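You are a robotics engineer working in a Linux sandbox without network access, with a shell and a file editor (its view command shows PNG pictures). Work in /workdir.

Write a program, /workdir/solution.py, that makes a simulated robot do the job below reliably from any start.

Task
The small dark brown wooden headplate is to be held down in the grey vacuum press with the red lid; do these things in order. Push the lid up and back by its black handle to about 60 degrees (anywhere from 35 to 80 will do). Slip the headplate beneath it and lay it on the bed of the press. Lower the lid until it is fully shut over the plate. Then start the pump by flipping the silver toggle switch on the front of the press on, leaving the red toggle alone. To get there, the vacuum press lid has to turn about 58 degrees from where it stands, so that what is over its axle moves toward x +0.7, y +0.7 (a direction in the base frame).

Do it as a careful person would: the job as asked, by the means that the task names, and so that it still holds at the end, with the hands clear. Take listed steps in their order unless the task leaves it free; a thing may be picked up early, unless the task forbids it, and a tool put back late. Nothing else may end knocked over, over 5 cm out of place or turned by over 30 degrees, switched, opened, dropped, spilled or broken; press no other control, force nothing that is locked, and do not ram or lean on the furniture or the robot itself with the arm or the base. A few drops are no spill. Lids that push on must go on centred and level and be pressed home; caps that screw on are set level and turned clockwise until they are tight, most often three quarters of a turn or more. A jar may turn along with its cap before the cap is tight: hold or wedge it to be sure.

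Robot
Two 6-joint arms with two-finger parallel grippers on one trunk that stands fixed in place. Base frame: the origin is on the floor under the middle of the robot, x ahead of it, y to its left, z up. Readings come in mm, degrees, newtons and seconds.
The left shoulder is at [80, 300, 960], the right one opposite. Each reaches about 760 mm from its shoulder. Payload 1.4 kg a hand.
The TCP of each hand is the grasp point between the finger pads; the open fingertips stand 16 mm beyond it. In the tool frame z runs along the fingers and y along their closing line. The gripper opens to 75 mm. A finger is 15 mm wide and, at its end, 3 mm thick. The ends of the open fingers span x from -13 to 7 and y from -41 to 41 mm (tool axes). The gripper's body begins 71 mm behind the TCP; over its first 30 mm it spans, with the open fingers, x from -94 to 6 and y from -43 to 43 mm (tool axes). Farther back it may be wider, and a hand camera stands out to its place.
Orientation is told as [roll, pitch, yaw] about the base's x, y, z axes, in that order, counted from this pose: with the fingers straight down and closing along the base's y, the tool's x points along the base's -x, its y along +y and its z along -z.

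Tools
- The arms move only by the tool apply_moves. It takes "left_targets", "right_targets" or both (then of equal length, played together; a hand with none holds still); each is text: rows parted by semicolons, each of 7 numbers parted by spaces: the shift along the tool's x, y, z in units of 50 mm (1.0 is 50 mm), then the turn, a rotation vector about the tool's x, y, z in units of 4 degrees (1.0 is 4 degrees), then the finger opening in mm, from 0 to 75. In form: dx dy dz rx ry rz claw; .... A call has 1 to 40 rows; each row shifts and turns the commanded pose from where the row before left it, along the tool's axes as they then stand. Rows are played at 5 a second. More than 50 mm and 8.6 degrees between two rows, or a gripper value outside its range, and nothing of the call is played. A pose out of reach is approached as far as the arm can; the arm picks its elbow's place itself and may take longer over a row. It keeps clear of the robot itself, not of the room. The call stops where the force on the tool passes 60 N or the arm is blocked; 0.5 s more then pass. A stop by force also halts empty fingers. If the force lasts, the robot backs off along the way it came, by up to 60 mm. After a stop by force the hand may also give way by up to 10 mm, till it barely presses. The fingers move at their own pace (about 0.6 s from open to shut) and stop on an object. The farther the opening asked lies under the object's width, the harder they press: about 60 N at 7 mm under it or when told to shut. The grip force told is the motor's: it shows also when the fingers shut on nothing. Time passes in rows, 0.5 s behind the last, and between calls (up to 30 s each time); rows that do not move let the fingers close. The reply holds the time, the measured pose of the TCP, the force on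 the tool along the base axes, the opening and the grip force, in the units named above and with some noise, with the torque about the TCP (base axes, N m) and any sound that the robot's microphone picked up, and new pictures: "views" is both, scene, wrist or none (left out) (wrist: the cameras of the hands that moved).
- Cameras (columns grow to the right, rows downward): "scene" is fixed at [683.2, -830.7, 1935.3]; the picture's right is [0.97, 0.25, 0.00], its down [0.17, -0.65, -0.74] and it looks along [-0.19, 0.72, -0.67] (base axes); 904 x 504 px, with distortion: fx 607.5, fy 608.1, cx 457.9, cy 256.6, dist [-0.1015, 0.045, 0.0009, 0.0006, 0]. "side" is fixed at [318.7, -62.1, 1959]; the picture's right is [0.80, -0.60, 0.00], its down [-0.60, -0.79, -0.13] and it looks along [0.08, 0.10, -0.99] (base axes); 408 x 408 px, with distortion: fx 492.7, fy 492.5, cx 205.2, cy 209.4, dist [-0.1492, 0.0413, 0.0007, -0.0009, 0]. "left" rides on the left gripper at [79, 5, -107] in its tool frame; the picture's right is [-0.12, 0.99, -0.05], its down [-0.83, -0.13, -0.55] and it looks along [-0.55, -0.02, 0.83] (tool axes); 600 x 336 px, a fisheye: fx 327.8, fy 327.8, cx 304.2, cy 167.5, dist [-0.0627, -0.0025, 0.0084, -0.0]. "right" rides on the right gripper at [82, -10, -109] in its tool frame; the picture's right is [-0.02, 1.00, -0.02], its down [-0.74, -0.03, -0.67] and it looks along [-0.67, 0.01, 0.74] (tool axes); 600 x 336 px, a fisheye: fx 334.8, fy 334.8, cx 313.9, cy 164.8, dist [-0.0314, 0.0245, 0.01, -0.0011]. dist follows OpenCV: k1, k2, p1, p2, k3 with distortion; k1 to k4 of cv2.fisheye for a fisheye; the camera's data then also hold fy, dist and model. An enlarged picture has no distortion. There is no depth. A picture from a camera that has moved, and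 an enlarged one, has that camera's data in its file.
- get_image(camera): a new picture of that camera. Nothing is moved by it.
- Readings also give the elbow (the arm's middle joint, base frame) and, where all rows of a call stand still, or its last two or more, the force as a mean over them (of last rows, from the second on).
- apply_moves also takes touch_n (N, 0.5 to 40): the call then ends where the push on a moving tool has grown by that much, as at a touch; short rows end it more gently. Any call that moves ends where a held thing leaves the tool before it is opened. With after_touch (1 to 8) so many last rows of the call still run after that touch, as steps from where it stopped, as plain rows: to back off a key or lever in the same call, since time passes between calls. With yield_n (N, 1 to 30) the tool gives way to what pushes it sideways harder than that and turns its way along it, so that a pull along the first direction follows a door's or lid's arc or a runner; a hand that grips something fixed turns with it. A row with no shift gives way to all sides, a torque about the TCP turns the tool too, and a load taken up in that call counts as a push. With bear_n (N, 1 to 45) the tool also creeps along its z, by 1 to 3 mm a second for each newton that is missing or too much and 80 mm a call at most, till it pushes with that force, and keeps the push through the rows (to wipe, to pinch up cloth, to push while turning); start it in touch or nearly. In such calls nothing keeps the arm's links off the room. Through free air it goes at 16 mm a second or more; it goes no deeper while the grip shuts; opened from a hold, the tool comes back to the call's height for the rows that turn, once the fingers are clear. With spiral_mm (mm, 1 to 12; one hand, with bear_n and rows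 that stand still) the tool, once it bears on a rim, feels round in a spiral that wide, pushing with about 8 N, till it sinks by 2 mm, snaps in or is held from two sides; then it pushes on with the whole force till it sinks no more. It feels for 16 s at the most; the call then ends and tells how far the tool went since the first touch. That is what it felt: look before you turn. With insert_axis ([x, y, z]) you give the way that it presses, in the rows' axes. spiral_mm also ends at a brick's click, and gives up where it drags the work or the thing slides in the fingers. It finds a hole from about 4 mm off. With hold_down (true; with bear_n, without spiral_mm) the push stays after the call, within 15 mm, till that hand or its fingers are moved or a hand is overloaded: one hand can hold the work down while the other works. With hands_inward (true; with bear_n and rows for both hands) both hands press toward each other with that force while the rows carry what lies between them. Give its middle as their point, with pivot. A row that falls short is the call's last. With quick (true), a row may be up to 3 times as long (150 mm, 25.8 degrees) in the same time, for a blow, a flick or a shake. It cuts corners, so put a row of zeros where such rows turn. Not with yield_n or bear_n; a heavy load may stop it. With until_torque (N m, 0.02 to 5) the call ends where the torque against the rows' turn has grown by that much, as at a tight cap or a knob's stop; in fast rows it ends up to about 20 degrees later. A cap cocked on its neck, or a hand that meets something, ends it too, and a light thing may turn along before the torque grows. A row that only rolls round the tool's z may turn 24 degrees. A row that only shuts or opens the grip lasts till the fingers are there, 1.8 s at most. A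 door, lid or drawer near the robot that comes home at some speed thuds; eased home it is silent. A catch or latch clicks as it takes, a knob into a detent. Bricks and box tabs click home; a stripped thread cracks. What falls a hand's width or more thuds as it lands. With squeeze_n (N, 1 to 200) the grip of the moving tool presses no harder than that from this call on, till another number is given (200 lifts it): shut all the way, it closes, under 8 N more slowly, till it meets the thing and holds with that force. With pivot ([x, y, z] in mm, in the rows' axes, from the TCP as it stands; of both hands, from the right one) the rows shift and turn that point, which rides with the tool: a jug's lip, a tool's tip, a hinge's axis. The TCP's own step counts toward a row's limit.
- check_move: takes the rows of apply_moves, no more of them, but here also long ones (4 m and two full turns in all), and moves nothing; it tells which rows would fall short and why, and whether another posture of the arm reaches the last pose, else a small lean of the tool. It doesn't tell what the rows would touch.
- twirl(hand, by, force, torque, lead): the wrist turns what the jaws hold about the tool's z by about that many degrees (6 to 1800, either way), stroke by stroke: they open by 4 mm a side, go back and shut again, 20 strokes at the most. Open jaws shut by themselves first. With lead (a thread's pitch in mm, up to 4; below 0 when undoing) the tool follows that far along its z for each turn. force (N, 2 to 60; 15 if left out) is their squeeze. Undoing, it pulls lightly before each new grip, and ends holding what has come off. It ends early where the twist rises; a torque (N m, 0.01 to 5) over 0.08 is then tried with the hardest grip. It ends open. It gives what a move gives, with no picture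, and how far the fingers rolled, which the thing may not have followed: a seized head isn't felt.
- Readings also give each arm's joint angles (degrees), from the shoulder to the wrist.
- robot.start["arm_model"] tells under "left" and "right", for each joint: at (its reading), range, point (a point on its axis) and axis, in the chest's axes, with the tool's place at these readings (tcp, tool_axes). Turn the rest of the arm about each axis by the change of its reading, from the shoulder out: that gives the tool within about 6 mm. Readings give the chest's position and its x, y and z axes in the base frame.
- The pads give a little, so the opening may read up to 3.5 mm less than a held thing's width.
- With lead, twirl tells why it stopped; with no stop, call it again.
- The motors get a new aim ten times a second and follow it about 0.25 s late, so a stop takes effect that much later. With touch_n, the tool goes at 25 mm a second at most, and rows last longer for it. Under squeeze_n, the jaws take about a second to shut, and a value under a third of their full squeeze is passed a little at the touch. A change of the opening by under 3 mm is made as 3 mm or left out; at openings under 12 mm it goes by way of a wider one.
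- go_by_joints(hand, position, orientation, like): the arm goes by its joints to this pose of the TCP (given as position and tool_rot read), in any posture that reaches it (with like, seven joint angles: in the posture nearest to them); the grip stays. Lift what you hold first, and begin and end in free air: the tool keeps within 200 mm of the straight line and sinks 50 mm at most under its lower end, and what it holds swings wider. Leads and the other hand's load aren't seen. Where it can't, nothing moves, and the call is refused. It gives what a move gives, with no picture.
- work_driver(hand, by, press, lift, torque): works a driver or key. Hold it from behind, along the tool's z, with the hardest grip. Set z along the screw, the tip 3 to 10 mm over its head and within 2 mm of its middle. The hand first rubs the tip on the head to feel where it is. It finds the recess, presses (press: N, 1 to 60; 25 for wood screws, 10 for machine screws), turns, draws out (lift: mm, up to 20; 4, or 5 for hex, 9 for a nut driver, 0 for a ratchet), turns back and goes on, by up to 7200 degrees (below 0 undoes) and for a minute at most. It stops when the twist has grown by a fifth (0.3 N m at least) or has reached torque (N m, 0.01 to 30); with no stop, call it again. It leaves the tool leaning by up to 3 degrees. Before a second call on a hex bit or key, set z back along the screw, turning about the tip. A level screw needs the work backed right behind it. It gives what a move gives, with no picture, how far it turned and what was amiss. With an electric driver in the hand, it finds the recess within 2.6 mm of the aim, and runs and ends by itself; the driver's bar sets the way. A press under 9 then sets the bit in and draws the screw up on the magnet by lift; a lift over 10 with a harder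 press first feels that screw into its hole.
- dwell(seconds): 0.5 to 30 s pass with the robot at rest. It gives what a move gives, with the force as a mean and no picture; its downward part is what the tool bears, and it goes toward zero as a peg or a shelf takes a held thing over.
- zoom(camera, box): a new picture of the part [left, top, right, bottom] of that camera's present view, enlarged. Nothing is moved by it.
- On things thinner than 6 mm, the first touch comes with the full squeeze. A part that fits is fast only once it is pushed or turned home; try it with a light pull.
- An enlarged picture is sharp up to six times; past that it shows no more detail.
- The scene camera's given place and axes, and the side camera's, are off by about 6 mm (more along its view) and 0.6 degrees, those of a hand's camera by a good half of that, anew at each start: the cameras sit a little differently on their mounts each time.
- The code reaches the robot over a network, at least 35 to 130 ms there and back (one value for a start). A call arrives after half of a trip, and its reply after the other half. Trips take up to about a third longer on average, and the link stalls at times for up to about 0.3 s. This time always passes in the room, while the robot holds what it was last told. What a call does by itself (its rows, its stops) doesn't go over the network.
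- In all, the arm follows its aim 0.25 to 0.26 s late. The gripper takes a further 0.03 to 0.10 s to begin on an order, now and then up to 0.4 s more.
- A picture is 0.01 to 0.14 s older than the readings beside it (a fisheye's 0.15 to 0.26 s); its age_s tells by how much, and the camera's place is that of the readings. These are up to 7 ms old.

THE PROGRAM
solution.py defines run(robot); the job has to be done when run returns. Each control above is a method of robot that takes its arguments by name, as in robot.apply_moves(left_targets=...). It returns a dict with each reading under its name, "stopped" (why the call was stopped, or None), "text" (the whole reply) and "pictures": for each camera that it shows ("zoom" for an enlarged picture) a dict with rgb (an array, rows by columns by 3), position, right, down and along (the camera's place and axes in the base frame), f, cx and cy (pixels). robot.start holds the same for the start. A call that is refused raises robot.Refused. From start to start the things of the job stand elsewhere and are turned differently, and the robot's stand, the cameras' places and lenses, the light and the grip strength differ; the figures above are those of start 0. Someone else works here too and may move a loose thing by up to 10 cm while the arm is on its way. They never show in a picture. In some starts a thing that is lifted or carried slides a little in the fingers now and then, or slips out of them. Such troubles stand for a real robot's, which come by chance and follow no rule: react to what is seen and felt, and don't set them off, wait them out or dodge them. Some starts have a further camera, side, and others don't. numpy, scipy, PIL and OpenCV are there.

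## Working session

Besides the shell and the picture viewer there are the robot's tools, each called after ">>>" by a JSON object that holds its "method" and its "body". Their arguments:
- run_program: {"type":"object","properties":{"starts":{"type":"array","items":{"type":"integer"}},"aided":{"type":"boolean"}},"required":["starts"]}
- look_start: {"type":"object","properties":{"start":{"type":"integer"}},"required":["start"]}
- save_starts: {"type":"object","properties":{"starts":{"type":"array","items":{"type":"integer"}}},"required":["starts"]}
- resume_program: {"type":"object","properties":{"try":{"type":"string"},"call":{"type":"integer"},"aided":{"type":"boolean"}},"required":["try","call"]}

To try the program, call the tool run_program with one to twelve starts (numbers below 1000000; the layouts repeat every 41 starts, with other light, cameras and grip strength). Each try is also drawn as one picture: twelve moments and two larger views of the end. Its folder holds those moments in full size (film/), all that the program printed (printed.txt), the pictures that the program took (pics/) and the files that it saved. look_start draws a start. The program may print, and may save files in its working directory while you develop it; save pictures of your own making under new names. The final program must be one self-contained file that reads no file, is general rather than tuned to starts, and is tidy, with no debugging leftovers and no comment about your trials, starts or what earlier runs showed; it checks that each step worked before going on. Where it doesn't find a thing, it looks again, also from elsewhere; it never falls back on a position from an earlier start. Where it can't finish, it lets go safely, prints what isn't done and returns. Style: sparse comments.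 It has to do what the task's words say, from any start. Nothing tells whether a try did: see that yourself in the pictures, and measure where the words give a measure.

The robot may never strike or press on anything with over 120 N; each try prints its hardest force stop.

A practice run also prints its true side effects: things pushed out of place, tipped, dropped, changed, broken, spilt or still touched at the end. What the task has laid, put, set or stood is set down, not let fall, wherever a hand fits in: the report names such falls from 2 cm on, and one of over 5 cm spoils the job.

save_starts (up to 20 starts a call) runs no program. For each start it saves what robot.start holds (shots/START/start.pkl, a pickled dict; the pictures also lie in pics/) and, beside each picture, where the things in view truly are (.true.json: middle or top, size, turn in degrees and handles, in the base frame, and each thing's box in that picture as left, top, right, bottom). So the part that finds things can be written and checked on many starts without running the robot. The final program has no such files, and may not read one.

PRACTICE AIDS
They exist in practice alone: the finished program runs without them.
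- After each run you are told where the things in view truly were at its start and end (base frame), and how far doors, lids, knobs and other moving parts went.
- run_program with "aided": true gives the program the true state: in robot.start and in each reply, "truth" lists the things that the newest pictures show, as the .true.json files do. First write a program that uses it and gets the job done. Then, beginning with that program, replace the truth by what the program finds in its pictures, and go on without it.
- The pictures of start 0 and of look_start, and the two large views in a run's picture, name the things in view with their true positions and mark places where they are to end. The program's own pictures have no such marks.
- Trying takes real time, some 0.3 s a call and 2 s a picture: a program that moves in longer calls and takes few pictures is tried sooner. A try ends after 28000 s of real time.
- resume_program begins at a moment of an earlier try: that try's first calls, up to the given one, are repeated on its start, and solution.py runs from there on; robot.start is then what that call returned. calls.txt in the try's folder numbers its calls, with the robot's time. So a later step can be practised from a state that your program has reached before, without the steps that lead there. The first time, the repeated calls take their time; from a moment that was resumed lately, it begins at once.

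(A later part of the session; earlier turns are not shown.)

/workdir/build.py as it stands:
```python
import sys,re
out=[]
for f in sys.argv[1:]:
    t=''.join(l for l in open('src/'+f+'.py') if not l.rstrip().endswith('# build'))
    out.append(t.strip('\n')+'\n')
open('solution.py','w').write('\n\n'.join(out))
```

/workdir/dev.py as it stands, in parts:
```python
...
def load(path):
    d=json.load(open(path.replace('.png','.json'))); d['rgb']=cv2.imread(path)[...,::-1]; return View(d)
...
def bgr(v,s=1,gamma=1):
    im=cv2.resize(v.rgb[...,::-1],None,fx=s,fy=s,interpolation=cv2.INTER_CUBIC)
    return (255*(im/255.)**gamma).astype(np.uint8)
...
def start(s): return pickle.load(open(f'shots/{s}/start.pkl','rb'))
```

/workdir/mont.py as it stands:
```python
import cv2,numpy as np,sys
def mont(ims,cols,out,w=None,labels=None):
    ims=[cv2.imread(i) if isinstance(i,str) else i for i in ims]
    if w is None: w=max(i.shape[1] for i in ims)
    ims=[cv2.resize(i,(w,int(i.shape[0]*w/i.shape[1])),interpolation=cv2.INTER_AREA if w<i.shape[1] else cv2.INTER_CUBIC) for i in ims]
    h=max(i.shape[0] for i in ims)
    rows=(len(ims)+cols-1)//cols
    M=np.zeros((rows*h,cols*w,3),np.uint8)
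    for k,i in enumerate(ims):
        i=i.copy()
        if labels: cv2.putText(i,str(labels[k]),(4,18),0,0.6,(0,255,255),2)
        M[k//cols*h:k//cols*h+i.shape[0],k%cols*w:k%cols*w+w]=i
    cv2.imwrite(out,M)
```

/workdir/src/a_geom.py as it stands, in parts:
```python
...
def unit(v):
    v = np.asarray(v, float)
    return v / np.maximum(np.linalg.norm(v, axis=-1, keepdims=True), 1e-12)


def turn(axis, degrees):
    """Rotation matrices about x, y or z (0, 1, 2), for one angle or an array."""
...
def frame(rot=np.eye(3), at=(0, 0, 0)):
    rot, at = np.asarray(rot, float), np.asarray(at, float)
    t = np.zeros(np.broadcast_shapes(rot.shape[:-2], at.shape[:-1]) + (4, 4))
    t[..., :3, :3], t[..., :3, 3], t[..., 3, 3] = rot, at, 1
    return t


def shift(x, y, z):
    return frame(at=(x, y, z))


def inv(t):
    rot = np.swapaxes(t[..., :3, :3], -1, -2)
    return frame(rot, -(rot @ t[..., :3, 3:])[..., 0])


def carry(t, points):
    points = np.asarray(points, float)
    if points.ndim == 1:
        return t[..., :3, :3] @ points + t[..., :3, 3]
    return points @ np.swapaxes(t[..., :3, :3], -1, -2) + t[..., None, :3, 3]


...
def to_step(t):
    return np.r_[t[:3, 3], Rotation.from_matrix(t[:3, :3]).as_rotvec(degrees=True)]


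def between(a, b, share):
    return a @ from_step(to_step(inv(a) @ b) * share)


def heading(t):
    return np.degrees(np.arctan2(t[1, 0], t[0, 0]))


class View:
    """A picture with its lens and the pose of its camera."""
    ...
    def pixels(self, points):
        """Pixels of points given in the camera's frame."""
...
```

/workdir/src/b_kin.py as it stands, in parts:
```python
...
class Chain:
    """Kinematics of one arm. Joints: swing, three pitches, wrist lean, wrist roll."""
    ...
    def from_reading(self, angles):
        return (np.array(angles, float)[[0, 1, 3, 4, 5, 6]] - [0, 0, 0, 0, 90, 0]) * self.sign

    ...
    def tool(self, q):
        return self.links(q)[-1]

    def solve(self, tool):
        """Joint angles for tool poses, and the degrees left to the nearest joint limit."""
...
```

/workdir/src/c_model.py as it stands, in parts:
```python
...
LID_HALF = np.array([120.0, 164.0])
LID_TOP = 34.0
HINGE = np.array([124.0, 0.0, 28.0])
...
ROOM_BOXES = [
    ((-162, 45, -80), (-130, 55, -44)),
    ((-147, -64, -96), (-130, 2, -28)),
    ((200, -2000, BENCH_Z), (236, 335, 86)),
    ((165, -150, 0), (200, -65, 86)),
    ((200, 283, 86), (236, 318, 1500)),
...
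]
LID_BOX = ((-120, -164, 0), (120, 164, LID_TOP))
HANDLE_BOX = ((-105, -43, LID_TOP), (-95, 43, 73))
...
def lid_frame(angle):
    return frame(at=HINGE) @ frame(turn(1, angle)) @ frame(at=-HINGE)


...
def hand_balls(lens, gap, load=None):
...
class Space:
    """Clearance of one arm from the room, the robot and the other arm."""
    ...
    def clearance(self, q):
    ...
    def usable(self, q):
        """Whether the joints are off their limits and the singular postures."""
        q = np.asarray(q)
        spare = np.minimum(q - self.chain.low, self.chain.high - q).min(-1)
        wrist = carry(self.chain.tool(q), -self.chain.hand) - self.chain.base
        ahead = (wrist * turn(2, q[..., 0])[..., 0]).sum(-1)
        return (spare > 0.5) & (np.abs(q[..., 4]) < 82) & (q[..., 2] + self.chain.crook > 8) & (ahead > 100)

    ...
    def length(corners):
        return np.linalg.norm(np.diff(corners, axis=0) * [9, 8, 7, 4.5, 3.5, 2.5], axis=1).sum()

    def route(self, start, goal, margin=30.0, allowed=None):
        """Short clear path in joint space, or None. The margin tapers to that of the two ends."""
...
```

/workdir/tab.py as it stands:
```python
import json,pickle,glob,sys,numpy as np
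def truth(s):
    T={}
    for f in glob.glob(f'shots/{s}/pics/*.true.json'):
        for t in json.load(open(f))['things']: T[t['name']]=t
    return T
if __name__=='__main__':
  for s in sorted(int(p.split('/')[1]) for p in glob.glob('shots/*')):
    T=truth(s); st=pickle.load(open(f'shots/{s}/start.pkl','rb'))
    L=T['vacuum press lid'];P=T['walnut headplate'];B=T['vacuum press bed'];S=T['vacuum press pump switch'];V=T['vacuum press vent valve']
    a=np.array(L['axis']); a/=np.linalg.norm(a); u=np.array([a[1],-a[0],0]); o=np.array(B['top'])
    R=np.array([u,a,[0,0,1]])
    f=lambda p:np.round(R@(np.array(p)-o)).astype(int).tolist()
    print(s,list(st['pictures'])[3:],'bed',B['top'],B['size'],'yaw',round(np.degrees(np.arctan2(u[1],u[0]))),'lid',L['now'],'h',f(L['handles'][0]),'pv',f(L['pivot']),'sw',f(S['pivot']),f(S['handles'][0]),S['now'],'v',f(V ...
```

```bash
cd /workdir; cat > src/x0.py <<'E'
import pickle,itertools
np.set_printoptions(precision=1,suppress=True,linewidth=190)
def meas(r,h): return frame(Rotation.from_euler('xyz',r[h+'_tool_rot'],degrees=True).as_matrix()@np.diag([-1,1,-1]),r[h+'_position'])
def press_truth(T):
    if not isinstance(T,dict): T={t['name']:t for t in T}
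    L=T['vacuum press lid'];B=T['vacuum press bed'];S=T['vacuum press pump switch'];V=T['vacuum press vent valve']
    A=np.array([[0,0,0],[124,0,28],[-132,130,-62],[-132,50,-62],[-153.75,50,-72.1]],float)
    X=np.array([B['top'],L['pivot'],S['pivot'],V['pivot'],V['handles'][0]],float)
    a=A-A.mean(0);x=X-X.mean(0)
    yaw=np.degrees(np.arctan2((a[:,0]*x[:,1]-a[:,1]*x[:,0]).sum(),(a[:,:2]*x[:,:2]).sum()))
    R=turn(2,yaw); return frame(R,X.mean(0)-R@A.mean(0))
def side_on(side,pitch,yaw):
    base=np.array([[0,0,1],[1,0,0],[0,1,0]],float)
    return turn(1,pitch)@base@turn(2,np.where(np.asarray(side)>0,0,180))@turn(1,yaw)
class X:
    def __init__(s,robot,h):
        s.robot=robot;s.h=h;st=s.r=robot.start;s.T={t['name']:t for t in st['truth']};s.P=press_truth(s.T)
        s.c=Chain(st['arm_model'][h],np.array(st['chest position']));s.cmd=meas(st,h);s.gap=75;s.log=[]
        s.lens=inv(s.cmd)@View(st['pictures'][h]).pose
    def lid(s): return s.T['vacuum press lid']['now']
    def plate(s): p=s.T['walnut headplate'];return frame(turn(2,p['yaw']),p['centre'])
    def play(s,P,gap=None,tag='',**k):
        if gap is not None: s.gap=gap
        h=s.h;P=list(P)
        while P:
            Q=[s.cmd]+P[:40];P=P[40:]
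            rows=';'.join(' '.join('%.4f'%x for x in to_step(inv(a)@b)/[50,50,50,4,4,4])+' %g'%s.gap for a,b in zip(Q,Q[1:]))
            r=s.r=s.robot.apply_moves(**{h+'_targets':rows},**k);s.cmd=T=Q[-1]
            s.T.update({t['name']:t for t in r['truth']})
            M=meas(r,h);q=s.c.from_reading(r[h+'_joint angles']);Rp=s.P[:3,:3].T
            ex=[l for l in r['text'].split('\n') if not l.startswith(('left_','right_','chest','clock','left joints','right joints'))]
            print(tag,r['clock'],'err',Rp@(M[:3,3]-T[:3,3]),'dq',q-s.c.solve(T)[0],'F',Rp@r.get(h+'_mean force',r[h+'_ft_force']),'gap',r[h+'_finger_gap'],r[h+'_grasp_force'],'lid',s.lid(),'sw',s.T['vacuum press pump switch']['now'],'pl',carry(inv(s.P),s.plate()[:3,3]),round(heading(inv(s.P)@s.plate())),ex)
            if r['stopped']: s.cmd=M;break
        return r
    def line(s,T,gap=None,step=20,still=0,**k):
        d=to_step(inv(s.cmd)@T);n=int(max(np.linalg.norm(d[:3])/step,np.linalg.norm(d[3:])/6))+1
        return s.play([between(s.cmd,T,i/n) for i in range(1,n+1)]+[T]*still,gap,**k)
    def settle(s,T,n=3):
        for i in range(n):
            e=T@inv(meas(s.r,s.h))
            if np.linalg.norm(T[:3,3]-meas(s.r,s.h)[:3,3])<1.2: break
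            s.line(e@s.cmd,tag='  settle')
        print('  left',to_step(inv(T)@meas(s.r,s.h)))
    def travel(s,T,gap=None):
        sp=Space(s.c,hand_balls(s.lens,75),[(s.P,[BENCH_BOX,BODY_BOX,PUMP_BOX]+ROOM_BOXES),(s.P@lid_frame(s.lid()),[LID_BOX,HANDLE_BOX])])
        path=sp.route(s.c.solve(s.cmd)[0],s.c.solve(T)[0])
        return s.play(s.c.tool(path[1:]),gap,tag='travel')
    def wrist(s,tag=''):
        s.robot.dwell(seconds=0.5)
        p=s.robot.get_image(camera=s.h);s.log.append((tag,s.r,p['pictures'][s.h],dict(s.T)))
    def shot(s,Xw,rad,cams=('scene','side')):
        for cam in cams:
            v=View(s.robot.start['pictures'][cam]);X=carry(inv(v.pose),Xw);p=v.pixels(X);w=v.focal[0]/X[2]*rad
            b=[int(x) for x in np.r_[np.maximum(p-w,0),np.minimum(p+w,v.size)]]
            try: s.log.append((cam,s.r,s.robot.zoom(camera=cam,box=b)['pictures']['zoom'],dict(s.T)))
            except s.robot.Refused as e: print(e)
    def save(s): pickle.dump(s.log,open('log.pkl','wb'))
E
cat > src/x2.py <<'E'
def run(robot):
    P=press_truth(robot.start['truth'])
    x=X(robot,'right' if P[1,3]<0 else 'left')
    def G(ang,rel): return P@lid_frame(ang)@frame(side_on(1,rel,0 if x.h=='right' else -30),BAR)@shift(3,0,-4)
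    x.travel(G(0,25)@shift(0,0,-110));x.wrist('bar')
    x.line(G(0,25)@shift(0,0,-45));x.wrist('bar')
    x.line(G(0,25)@shift(0,0,-45),gap=34,still=2);x.settle(G(0,25)@shift(0,0,-45))
    x.line(G(0,25));x.settle(G(0,25));x.wrist('bar');x.shot(carry(P,BAR),110)
    x.line(x.cmd,gap=0,squeeze_n=25,tag='grip');x.wrist('held')
    for a in range(4,49,4):
        x.line(G(a,25-a*35/48),step=8,still=2,tag=f'arc{a}')
    x.wrist('held');x.shot(carry(P@lid_frame(48),BAR),110)
    x.line(meas(x.r,x.h),tag='relax')
    x.line(x.cmd,gap=22,tag='open')
    x.line(x.cmd@shift(0,0,-50),tag='back');x.line(x.cmd,gap=75,still=10);x.wrist('open');x.shot(carry(P,[0,0,60]),230)
    x.travel(P@frame(turn(1,135),[-170,40,70]));x.wrist('bed')
    x.travel(P@frame(turn(1,120),PUMP+[-70,0,20]));x.wrist('sw')
    x.travel(P@frame(turn(1,160),carry(inv(P),x.plate()[:3,3])+[-40,0,90]));x.wrist('plate')
    x.save()
E
python build.py a_geom b_kin c_model x0 x2
```

```text
(no output)
```

>>> {"method": "run_program", "body": {"starts": [25], "aided": true}}

```text
start 25: the program ran to its end; ended at 87 s after 55 calls; force stops 2, the hardest at 72 N; side effects: none; picture: runs/005_start25/film.png
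truly, at the start (base frame, mm): vacuum press lid middle [542.0, -242.0, 1007.0], turned to -0.0 degrees (shut 0.0, open 95.0); walnut headplate middle [461.0, 31.0, 869.0], turned 140.0 degrees; vacuum press bed top [544.0, -242.0, 976.0], turned -83.0 degrees; vacuum press pump switch middle [381.0, -131.0, 906.0], turned to -0.0 degrees (shut 0.0, open 50.0); vacuum press vent valve middle [391.0, -210.0, 906.0], turned to -0.0 degrees (shut 0.0, open 50.0); vacuum press diaphragm middle [544.0, -242.0, 1000.0], slid to -0.0 (shut 0.0, open 20.0)
truly, at the end (base frame, mm): vacuum press lid middle [598.0, -235.0, 1109.0], turned to 55.1 degrees (shut 0.0, open 95.0); walnut headplate middle [461.0, 31.0, 869.0], turned 140.0 degrees; vacuum press bed top [544.0, -242.0, 976.0], turned -83.0 degrees; vacuum press pump switch middle [381.0, -131.0, 906.0], turned to -0.0 degrees (shut 0.0, open 50.0); vacuum press vent valve middle [391.0, -210.0, 906.0], turned to -0.0 degrees (shut 0.0, open 50.0); vacuum press diaphragm middle [594.0, -236.0, 1103.0], slid to -0.0 (shut 0.0, open 20.0)
truly, parts that move: vacuum press lid turns from 0 (shut) to 95 (open) degrees: -0 at the start, -0 to 55.4 on the way, 55.1 at the end; vacuum press pump switch turns from 0 (shut) to 50 (open) degrees: -0 at the start, -0 to -0 on the way, -0 at the end; vacuum press vent valve turns from 0 (shut) to 50 (open) degrees: -0 at the start, -0 to -0 on the way, -0 at the end; vacuum press diaphragm slides from 0 (shut) to 20 (open) mm: -0 at the start, -0 to -0 on the way, -0 at the end
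133 ['stops so far: 2, the hardest at 72 N']
arc32 40.2 err [-65.7   4.  -64.5] dq [-0.2 -2.4  3.5 18.3  1.3 -3. ] F [-21.   -0.4  -4.3] gap 9.8 22.7 lid 14.5 sw -0.0 pl [ -49.3  281.  -107. ] 133 ['stops so far: 2, the hardest at 72 N']
arc36 42.1 err [-69.1   4.3 -50.5] dq [-0.1 -3.5  2.3 18.9  1.4 -2.6] F [-18.4  -1.3   1. ] gap 9.0 22.6 lid 21.1 sw -0.0 pl [ -49.3  281.  -107. ] 133 ['stops so far: 2, the hardest at 72 N']
arc40 43.5 err [-65.9   4.2 -25.6] dq [-0.4 -4.7  1.2 16.6  0.5 -2.4] F [-19.1  -0.4   3.4] gap 7.4 20.9 lid 30.7 sw -0.0 pl [ -49.3  281.  -107. ] 133 ['stops so far: 2, the hardest at 72 N']
arc44 44.8 err [-38.6   3.8  18.8] dq [-0.5 -5.1 -0.2  6.5 -1.1 -1.3] F [-13.9  -0.8   5.7] gap 7.0 22.6 lid 47.6 sw -0.0 pl [ -49.3  281.  -107. ] 133 ['stops so far: 2, the hardest at 72 N']
arc48 46.2 err [-28.    3.9  29.9] dq [-0.4 -4.9  0.3  2.1 -1.5 -0.9] F [-12.2  -0.6   1.7] gap 7.0 23.0 lid 55.4 sw -0.0 pl [ -49.3  281.  -107. ] 133 ['stops so far: 2, the hardest at 72 N']
relax 48.7 err [-3.3  0.5  2.7] dq [ 0.  -1.3  1.6 -1.1 -0.  -0. ] F [ 7.1 -2.2  8.1] gap 7.0 22.6 lid 55.1 sw -0.0 pl [ -49.3  281.  -107. ] 133 ['stops so far: 2, the hardest at 72 N']
open 49.6 err [-1.9 -2.2  3.8] dq [-0.2 -1.3  1.6 -1.5  0.2  0.2] F [ 2.2 -0.4  2.3] gap 22.2 0.1 lid 55.1 sw -0.0 pl [ -49.3  281.  -107. ] 133 ['stops so far: 2, the hardest at 72 N']
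back 50.8 err [-0.1 -1.6  2.4] dq [ 0.2 -2.   3.1 -2.9  1.   0.8] F [ 0.7  0.2 -4.2] gap 22.2 0.1 lid 55.1 sw -0.0 pl [ -49.3  281.  -107. ] 133 ['stops so far: 2, the hardest at 72 N']
 54.0 err [-0.1 -1.3  2.2] dq [ 0.3 -1.9  3.  -2.8  1.1  0.8] F [ 0.4  0.4 -2.8] gap 74.9 0.1 lid 55.1 sw -0.0 pl [ -49.3  281.  -107. ] 133 ['stops so far: 2, the hardest at 72 N']
travel 63.3 err [ 6.2 -3.3  1.8] dq [-0.3 -0.   0.5 -2.1  0.8  0.2] F [ 2.8 -0.6  1.6] gap 74.9 0.1 lid 55.1 sw -0.0 pl [ -49.3  281.  -107. ] 133 ['stops so far: 2, the hardest at 72 N']
travel 70.6 err [12.3 -2.7  4.9] dq [-1.3  1.5 -0.1 -4.   0.5 -2. ] F [1.  0.4 1.6] gap 74.9 0.1 lid 55.1 sw -0.0 pl [ -49.3  281.  -107. ] 133 ['stops so far: 2, the hardest at 72 N']
travel 80.4 err [ 9.5 -2.2  6.3] dq [-0.2 -0.2  0.4 -2.4  2.  -1.6] F [-2.1 -2.8 -1.2] gap 74.9 0.0 lid 55.1 sw -0.0 pl [ -49.3  281.  -107. ] 133 ['stops so far: 2, the hardest at 72 N']
travel 85.6 err [13.4 -4.3  9.5] dq [-0.6  0.8 -3.1  0.2  1.9 -0.6] F [-5.5 -5.3 -2. ] gap 74.9 0.0 lid 55.1 sw -0.0 pl [ -49.3  281.  -107. ] 133 ['stops so far: 2, the hardest at 72 N']
```

```bash
cd /workdir; head -24 runs/005_start25/printed.txt | sed 's/sw -0.0 pl.*133//' ; python -c "
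from dev import *
log=pickle.load(open('runs/005_start25/log.pkl','rb'))
print([l[0] for l in log])
W=[l for l in log if l[0] not in('scene','side')]
mont([bgr(View(l[2])) for l in W],3,'v/a.png',labels=[l[0] for l in W])
a=[bgr(View(l[2])) for l in log if l[0]=='scene'];b=[cv2.resize(bgr(View(l[2])),(506,506)) for l in log if l[0]=='side']
cv2.imwrite('v/b.png',np.vstack([np.hstack(x) for x in zip(a,b)]))
"
```

```text
travel 8.0 err [ 0.2 -1.7 -0.4] dq [-0.3  0.3 -0.5  0.5  0.1 -0.4] F [0.9 0.8 1.9] gap 74.9 0.0 lid -0.0  []
 10.6 err [-1.   0.3 -1.2] dq [-0.  -0.1  0.2  0.2 -0.  -0.2] F [-2.3 -1.3  0.6] gap 74.9 0.0 lid -0.0  []
 13.3 err [-1.1  0.2 -1.2] dq [-0.  -0.1  0.2  0.2 -0.1 -0.2] F [-1.4 -0.  -0.5] gap 33.9 0.0 lid -0.0  []
  settle 14.1 err [-1.   0.3 -3. ] dq [-0.1 -0.   0.4 -0.1 -0.3 -0.3] F [ 1.8 -1.2  1.9] gap 33.9 0.1 lid -0.0  []
  settle 14.9 err [-0.6  0.3 -4.6] dq [ 0.1  0.2  0.6 -0.1  0.  -0.2] F [ 0.4 -1.3 -2.1] gap 33.9 0.0 lid -0.0  []
  settle 15.6 err [-0.6  0.6 -5.6] dq [ 0.3  0.1  0.6 -0.1  0.4  0.1] F [-0.5 -0.3 -2.6] gap 33.9 0.0 lid -0.0  []
  left [ 0.3 -0.9  0.4  0.2 -0.2  0.2]
 16.8 err [-27.8   0.5   5.2] dq [-1.7 -6.5  0.9  7.7 -2.3 -1. ] F [-45.4  -2.3   7. ] gap 33.1 0.1 lid -0.0  []
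  settle 17.7 err [-59.7   3.7   4.8] dq [ -3.4 -13.    1.9  17.5  -5.4  -2.3] F [-0.2 -3.   3. ] gap 33.9 0.0 lid -0.0  ['stops so far: 1, the hardest at 72 N', 'stopped in row 2 (right hand): the force on the tool passed its limit at 72 N (the readings are from after the stop); the commanded pose is now the measured one']
  settle 18.9 err [-24.5   1.9  -3.6] dq [-1.3 -4.6  0.4  8.1 -2.  -1.1] F [-38.6  -8.   14.2] gap 33.5 0.0 lid -0.0  ['stops so far: 1, the hardest at 72 N']
  settle 20.0 err [-53.4   6.6 -15.3] dq [-2.6 -9.2  1.  18.6 -5.1 -2.6] F [ 0.2 -1.7  2.5] gap 33.9 0.1 lid -0.0  ['stops so far: 2, the hardest at 72 N', 'stopped in row 2 (right hand): the force on the tool passed its limit at 66 N (the readings are from after the stop); the commanded pose is now the measured one']
  left [  4.3 -21.5 -22.2   6.    2.3   0.2]
grip 26.8 err [-1.5 -1.2 -3.7] dq [ 0.  -0.2  0.5  0.1  0.6 -0.1] F [-3.1 -1.6  3.2] gap 15.2 22.3 lid -0.0  ['stops so far: 2, the hardest at 72 N']
arc4 30.1 err [-30.6   2.9 -31.6] dq [-0.9 -3.1  2.6  8.6 -1.3 -1.6] F [-28.4  -3.4   2.8] gap 14.4 20.9 lid -0.0  ['stops so far: 2, the hardest at 72 N']
arc8 31.5 err [-33.8   3.3 -43.2] dq [-0.5 -2.1  2.8 10.  -0.2 -2.1] F [-22.   -1.   -0.7] gap 13.3 22.9 lid -0.0  ['stops so far: 2, the hardest at 72 N']
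arc12 32.9 err [-37.4   3.7 -56.7] dq [-0.  -1.1  3.2 11.4  0.7 -2.5] F [-18.5  -0.8  -4.6] gap 12.5 20.5 lid -0.0  ['stops so far: 2, the hardest at 72 N']
arc16 34.8 err [-42.    3.1 -67.5] dq [-0.2 -0.4  3.7 12.6  0.7 -2.6] F [-15.6   0.7  -6. ] gap 10.9 23.5 lid 0.7  ['stops so far: 2, the hardest at 72 N']
arc20 36.1 err [-47.9   2.9 -71.4] dq [-0.3 -0.7  4.2 13.7  0.8 -2.8] F [-16.3   0.8  -7.1] gap 10.9 23.0 lid 3.1  ['stops so far: 2, the hardest at 72 N']
arc24 37.5 err [-53.6   3.4 -71.8] dq [-0.1 -0.7  3.5 16.1  1.2 -3. ] F [-17.5  -0.3  -7.2] gap 10.9 22.8 lid 6.3  ['stops so far: 2, the hardest at 72 N']
arc28 38.9 err [-60.    3.8 -71.7] dq [-0.1 -1.4  3.8 17.2  1.5 -3. ] F [-19.5   0.3  -6.9] gap 10.5 22.3 lid 9.6  ['stops so far: 2, the hardest at 72 N']
arc32 40.2 err [-65.7   4.  -64.5] dq [-0.2 -2.4  3.5 18.3  1.3 -3. ] F [-21.   -0.4  -4.3] gap 9.8 22.7 lid 14.5  ['stops so far: 2, the hardest at 72 N']
arc36 42.1 err [-69.1   4.3 -50.5] dq [-0.1 -3.5  2.3 18.9  1.4 -2.6] F [-18.4  -1.3   1. ] gap 9.0 22.6 lid 21.1  ['stops so far: 2, the hardest at 72 N']
arc40 43.5 err [-65.9   4.2 -25.6] dq [-0.4 -4.7  1.2 16.6  0.5 -2.4] F [-19.1  -0.4   3.4] gap 7.4 20.9 lid 30.7  ['stops so far: 2, the hardest at 72 N']
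arc44 44.8 err [-38.6   3.8  18.8] dq [-0.5 -5.1 -0.2  6.5 -1.1 -1.3] F [-13.9  -0.8   5.7] gap 7.0 22.6 lid 47.6  ['stops so far: 2, the hardest at 72 N']
['bar', 'bar', 'bar', 'scene', 'side', 'held', 'held', 'scene', 'side', 'open', 'scene', 'side', 'bed', 'sw', 'plate']
```

View /workdir/v/a.png

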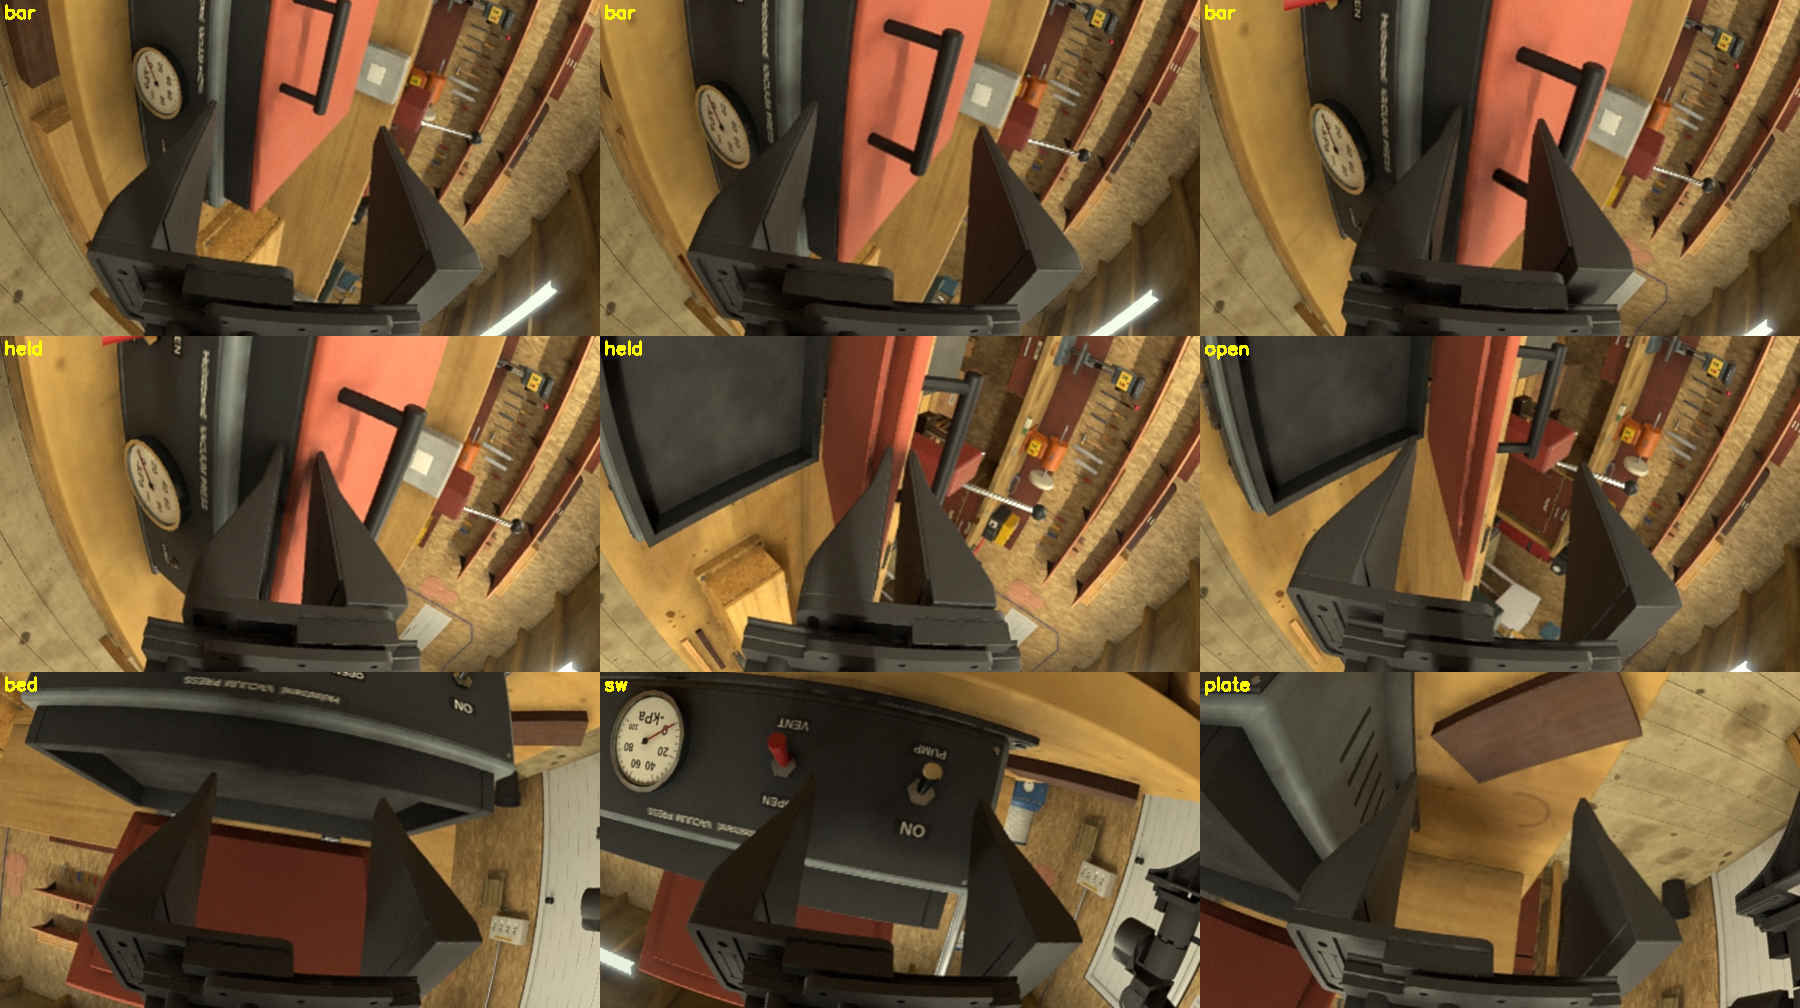

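View /workdir/v/b.png

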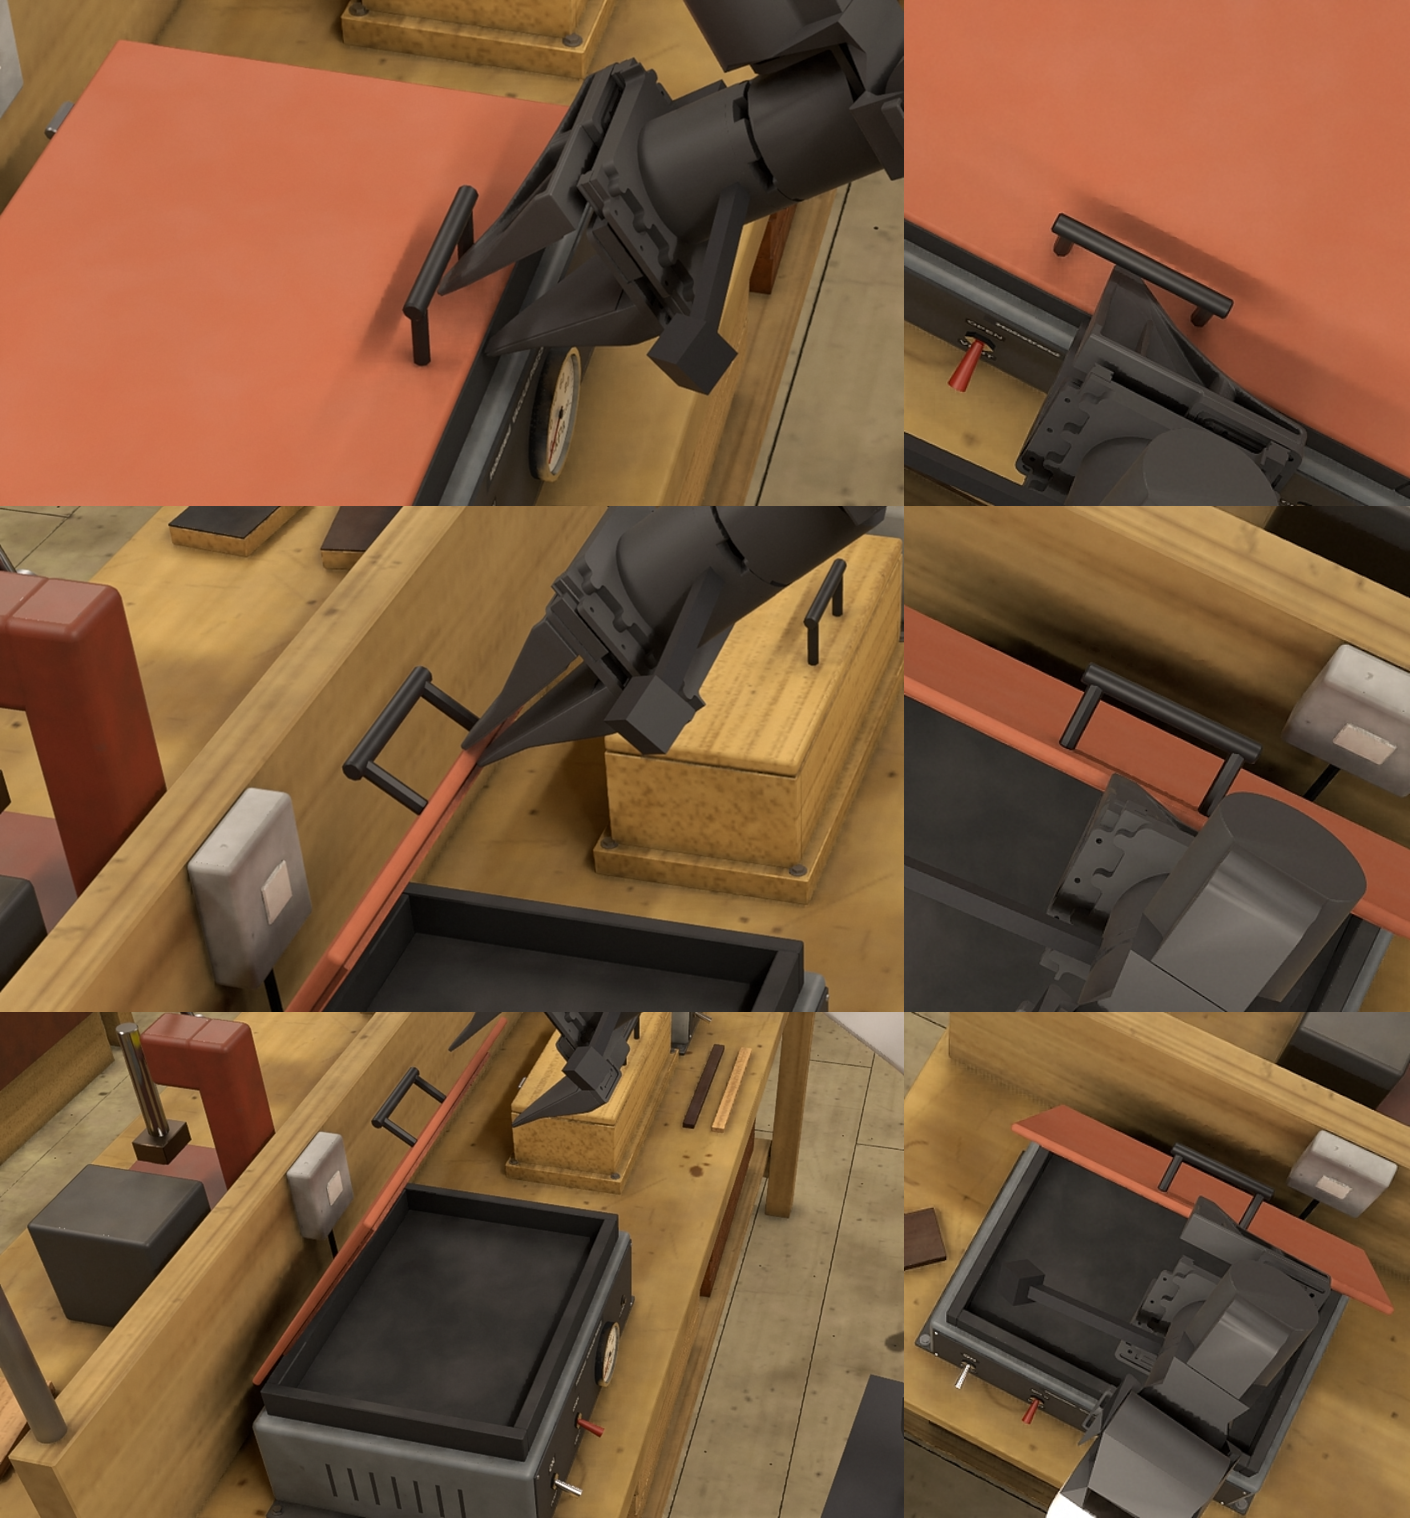

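```bash
cd /workdir; python - <<'E'
s=open('src/c_model.py').read()
s=s.replace("""LID_BOX = ((-120, -164, 0), (120, 164, LID_TOP))""","""RIM_BOXES = [((-120, -164, 0), (-106, 164, RIM_TOP)), ((106, -164, 0), (120, 164, RIM_TOP)),
             ((-120, -164, 0), (120, -150, RIM_TOP)), ((-120, 150, 0), (120, 164, RIM_TOP))]
LID_BOX = ((-120, -164, RIM_TOP), (120, 164, LID_TOP))
DIAPHRAGM_BOX = ((-104, -148, 22), (104, 148, RIM_TOP))""").replace("LID_TOP = 34.0","RIM_TOP, LID_TOP = 28.0, 34.0")
open('src/c_model.py','w').write(s)
s=open('src/x0.py').read()
s=s.replace("+ROOM_BOXES)","+ROOM_BOXES+RIM_BOXES)").replace("def travel(s,T,gap=None):\n        sp=","def space(s):\n        return ").replace("        path=sp.route(s.c.solve(s.cmd)[0],s.c.solve(T)[0])","    def travel(s,T,gap=None):\n        path=s.space().route(s.c.solve(s.cmd)[0],s.c.solve(T)[0],45)")
open('src/x0.py','w').write(s)
E
cat > src/x3.py <<'E'
def run(robot):
    P=press_truth(robot.start['truth'])
    x=X(robot,'right' if P[1,3]<0 else 'left')
    rng=np.random.default_rng(int(abs(P[0,3])))
    sp=x.space()
    q=rng.uniform([-100,-30,25,-80,-70,-110],[120,80,150,80,70,110],(150000,6))
    T=x.c.tool(q);C=inv(P)@T@x.lens
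    d=np.array([-90,40,0])-C[:,:3,3];n=np.linalg.norm(d,axis=1)
    k=((unit(d)*C[:,:3,2]).sum(1)>np.cos(np.radians(22)))&(n<420)&(n>150)&(C[:,2,3]>20)&((unit(d)*C[:,:3,1]).sum(1)<0.05)&(T[:,2,2]<0.15)
    q=q[k];q=q[sp.usable(q)&(sp.clearance(q)>50)][:14];print(len(q))
    cur=x.c.solve(x.cmd)[0];q=list(q)
    x.shot(carry(P,[0,0,-20]),260)
    while q:
        i=int(np.argmin([sp.length([cur,a]) for a in q]));cur=q.pop(i)
        x.travel(x.c.tool(cur));x.wrist('cal')
    T=x.cmd
    r=robot.go_by_joints(hand=x.h,position=T[:3,3].tolist(),orientation=Rotation.from_matrix(T[:3,:3]@np.diag([-1,1,-1])).as_euler('xyz',degrees=True).tolist())
    print(r['clock'],to_step(inv(T)@meas(r,x.h)),to_step(inv(T)@meas(x.r,x.h)))
    x.save()
E
python build.py a_geom b_kin c_model x0 x3
```

```text
(no output)
```

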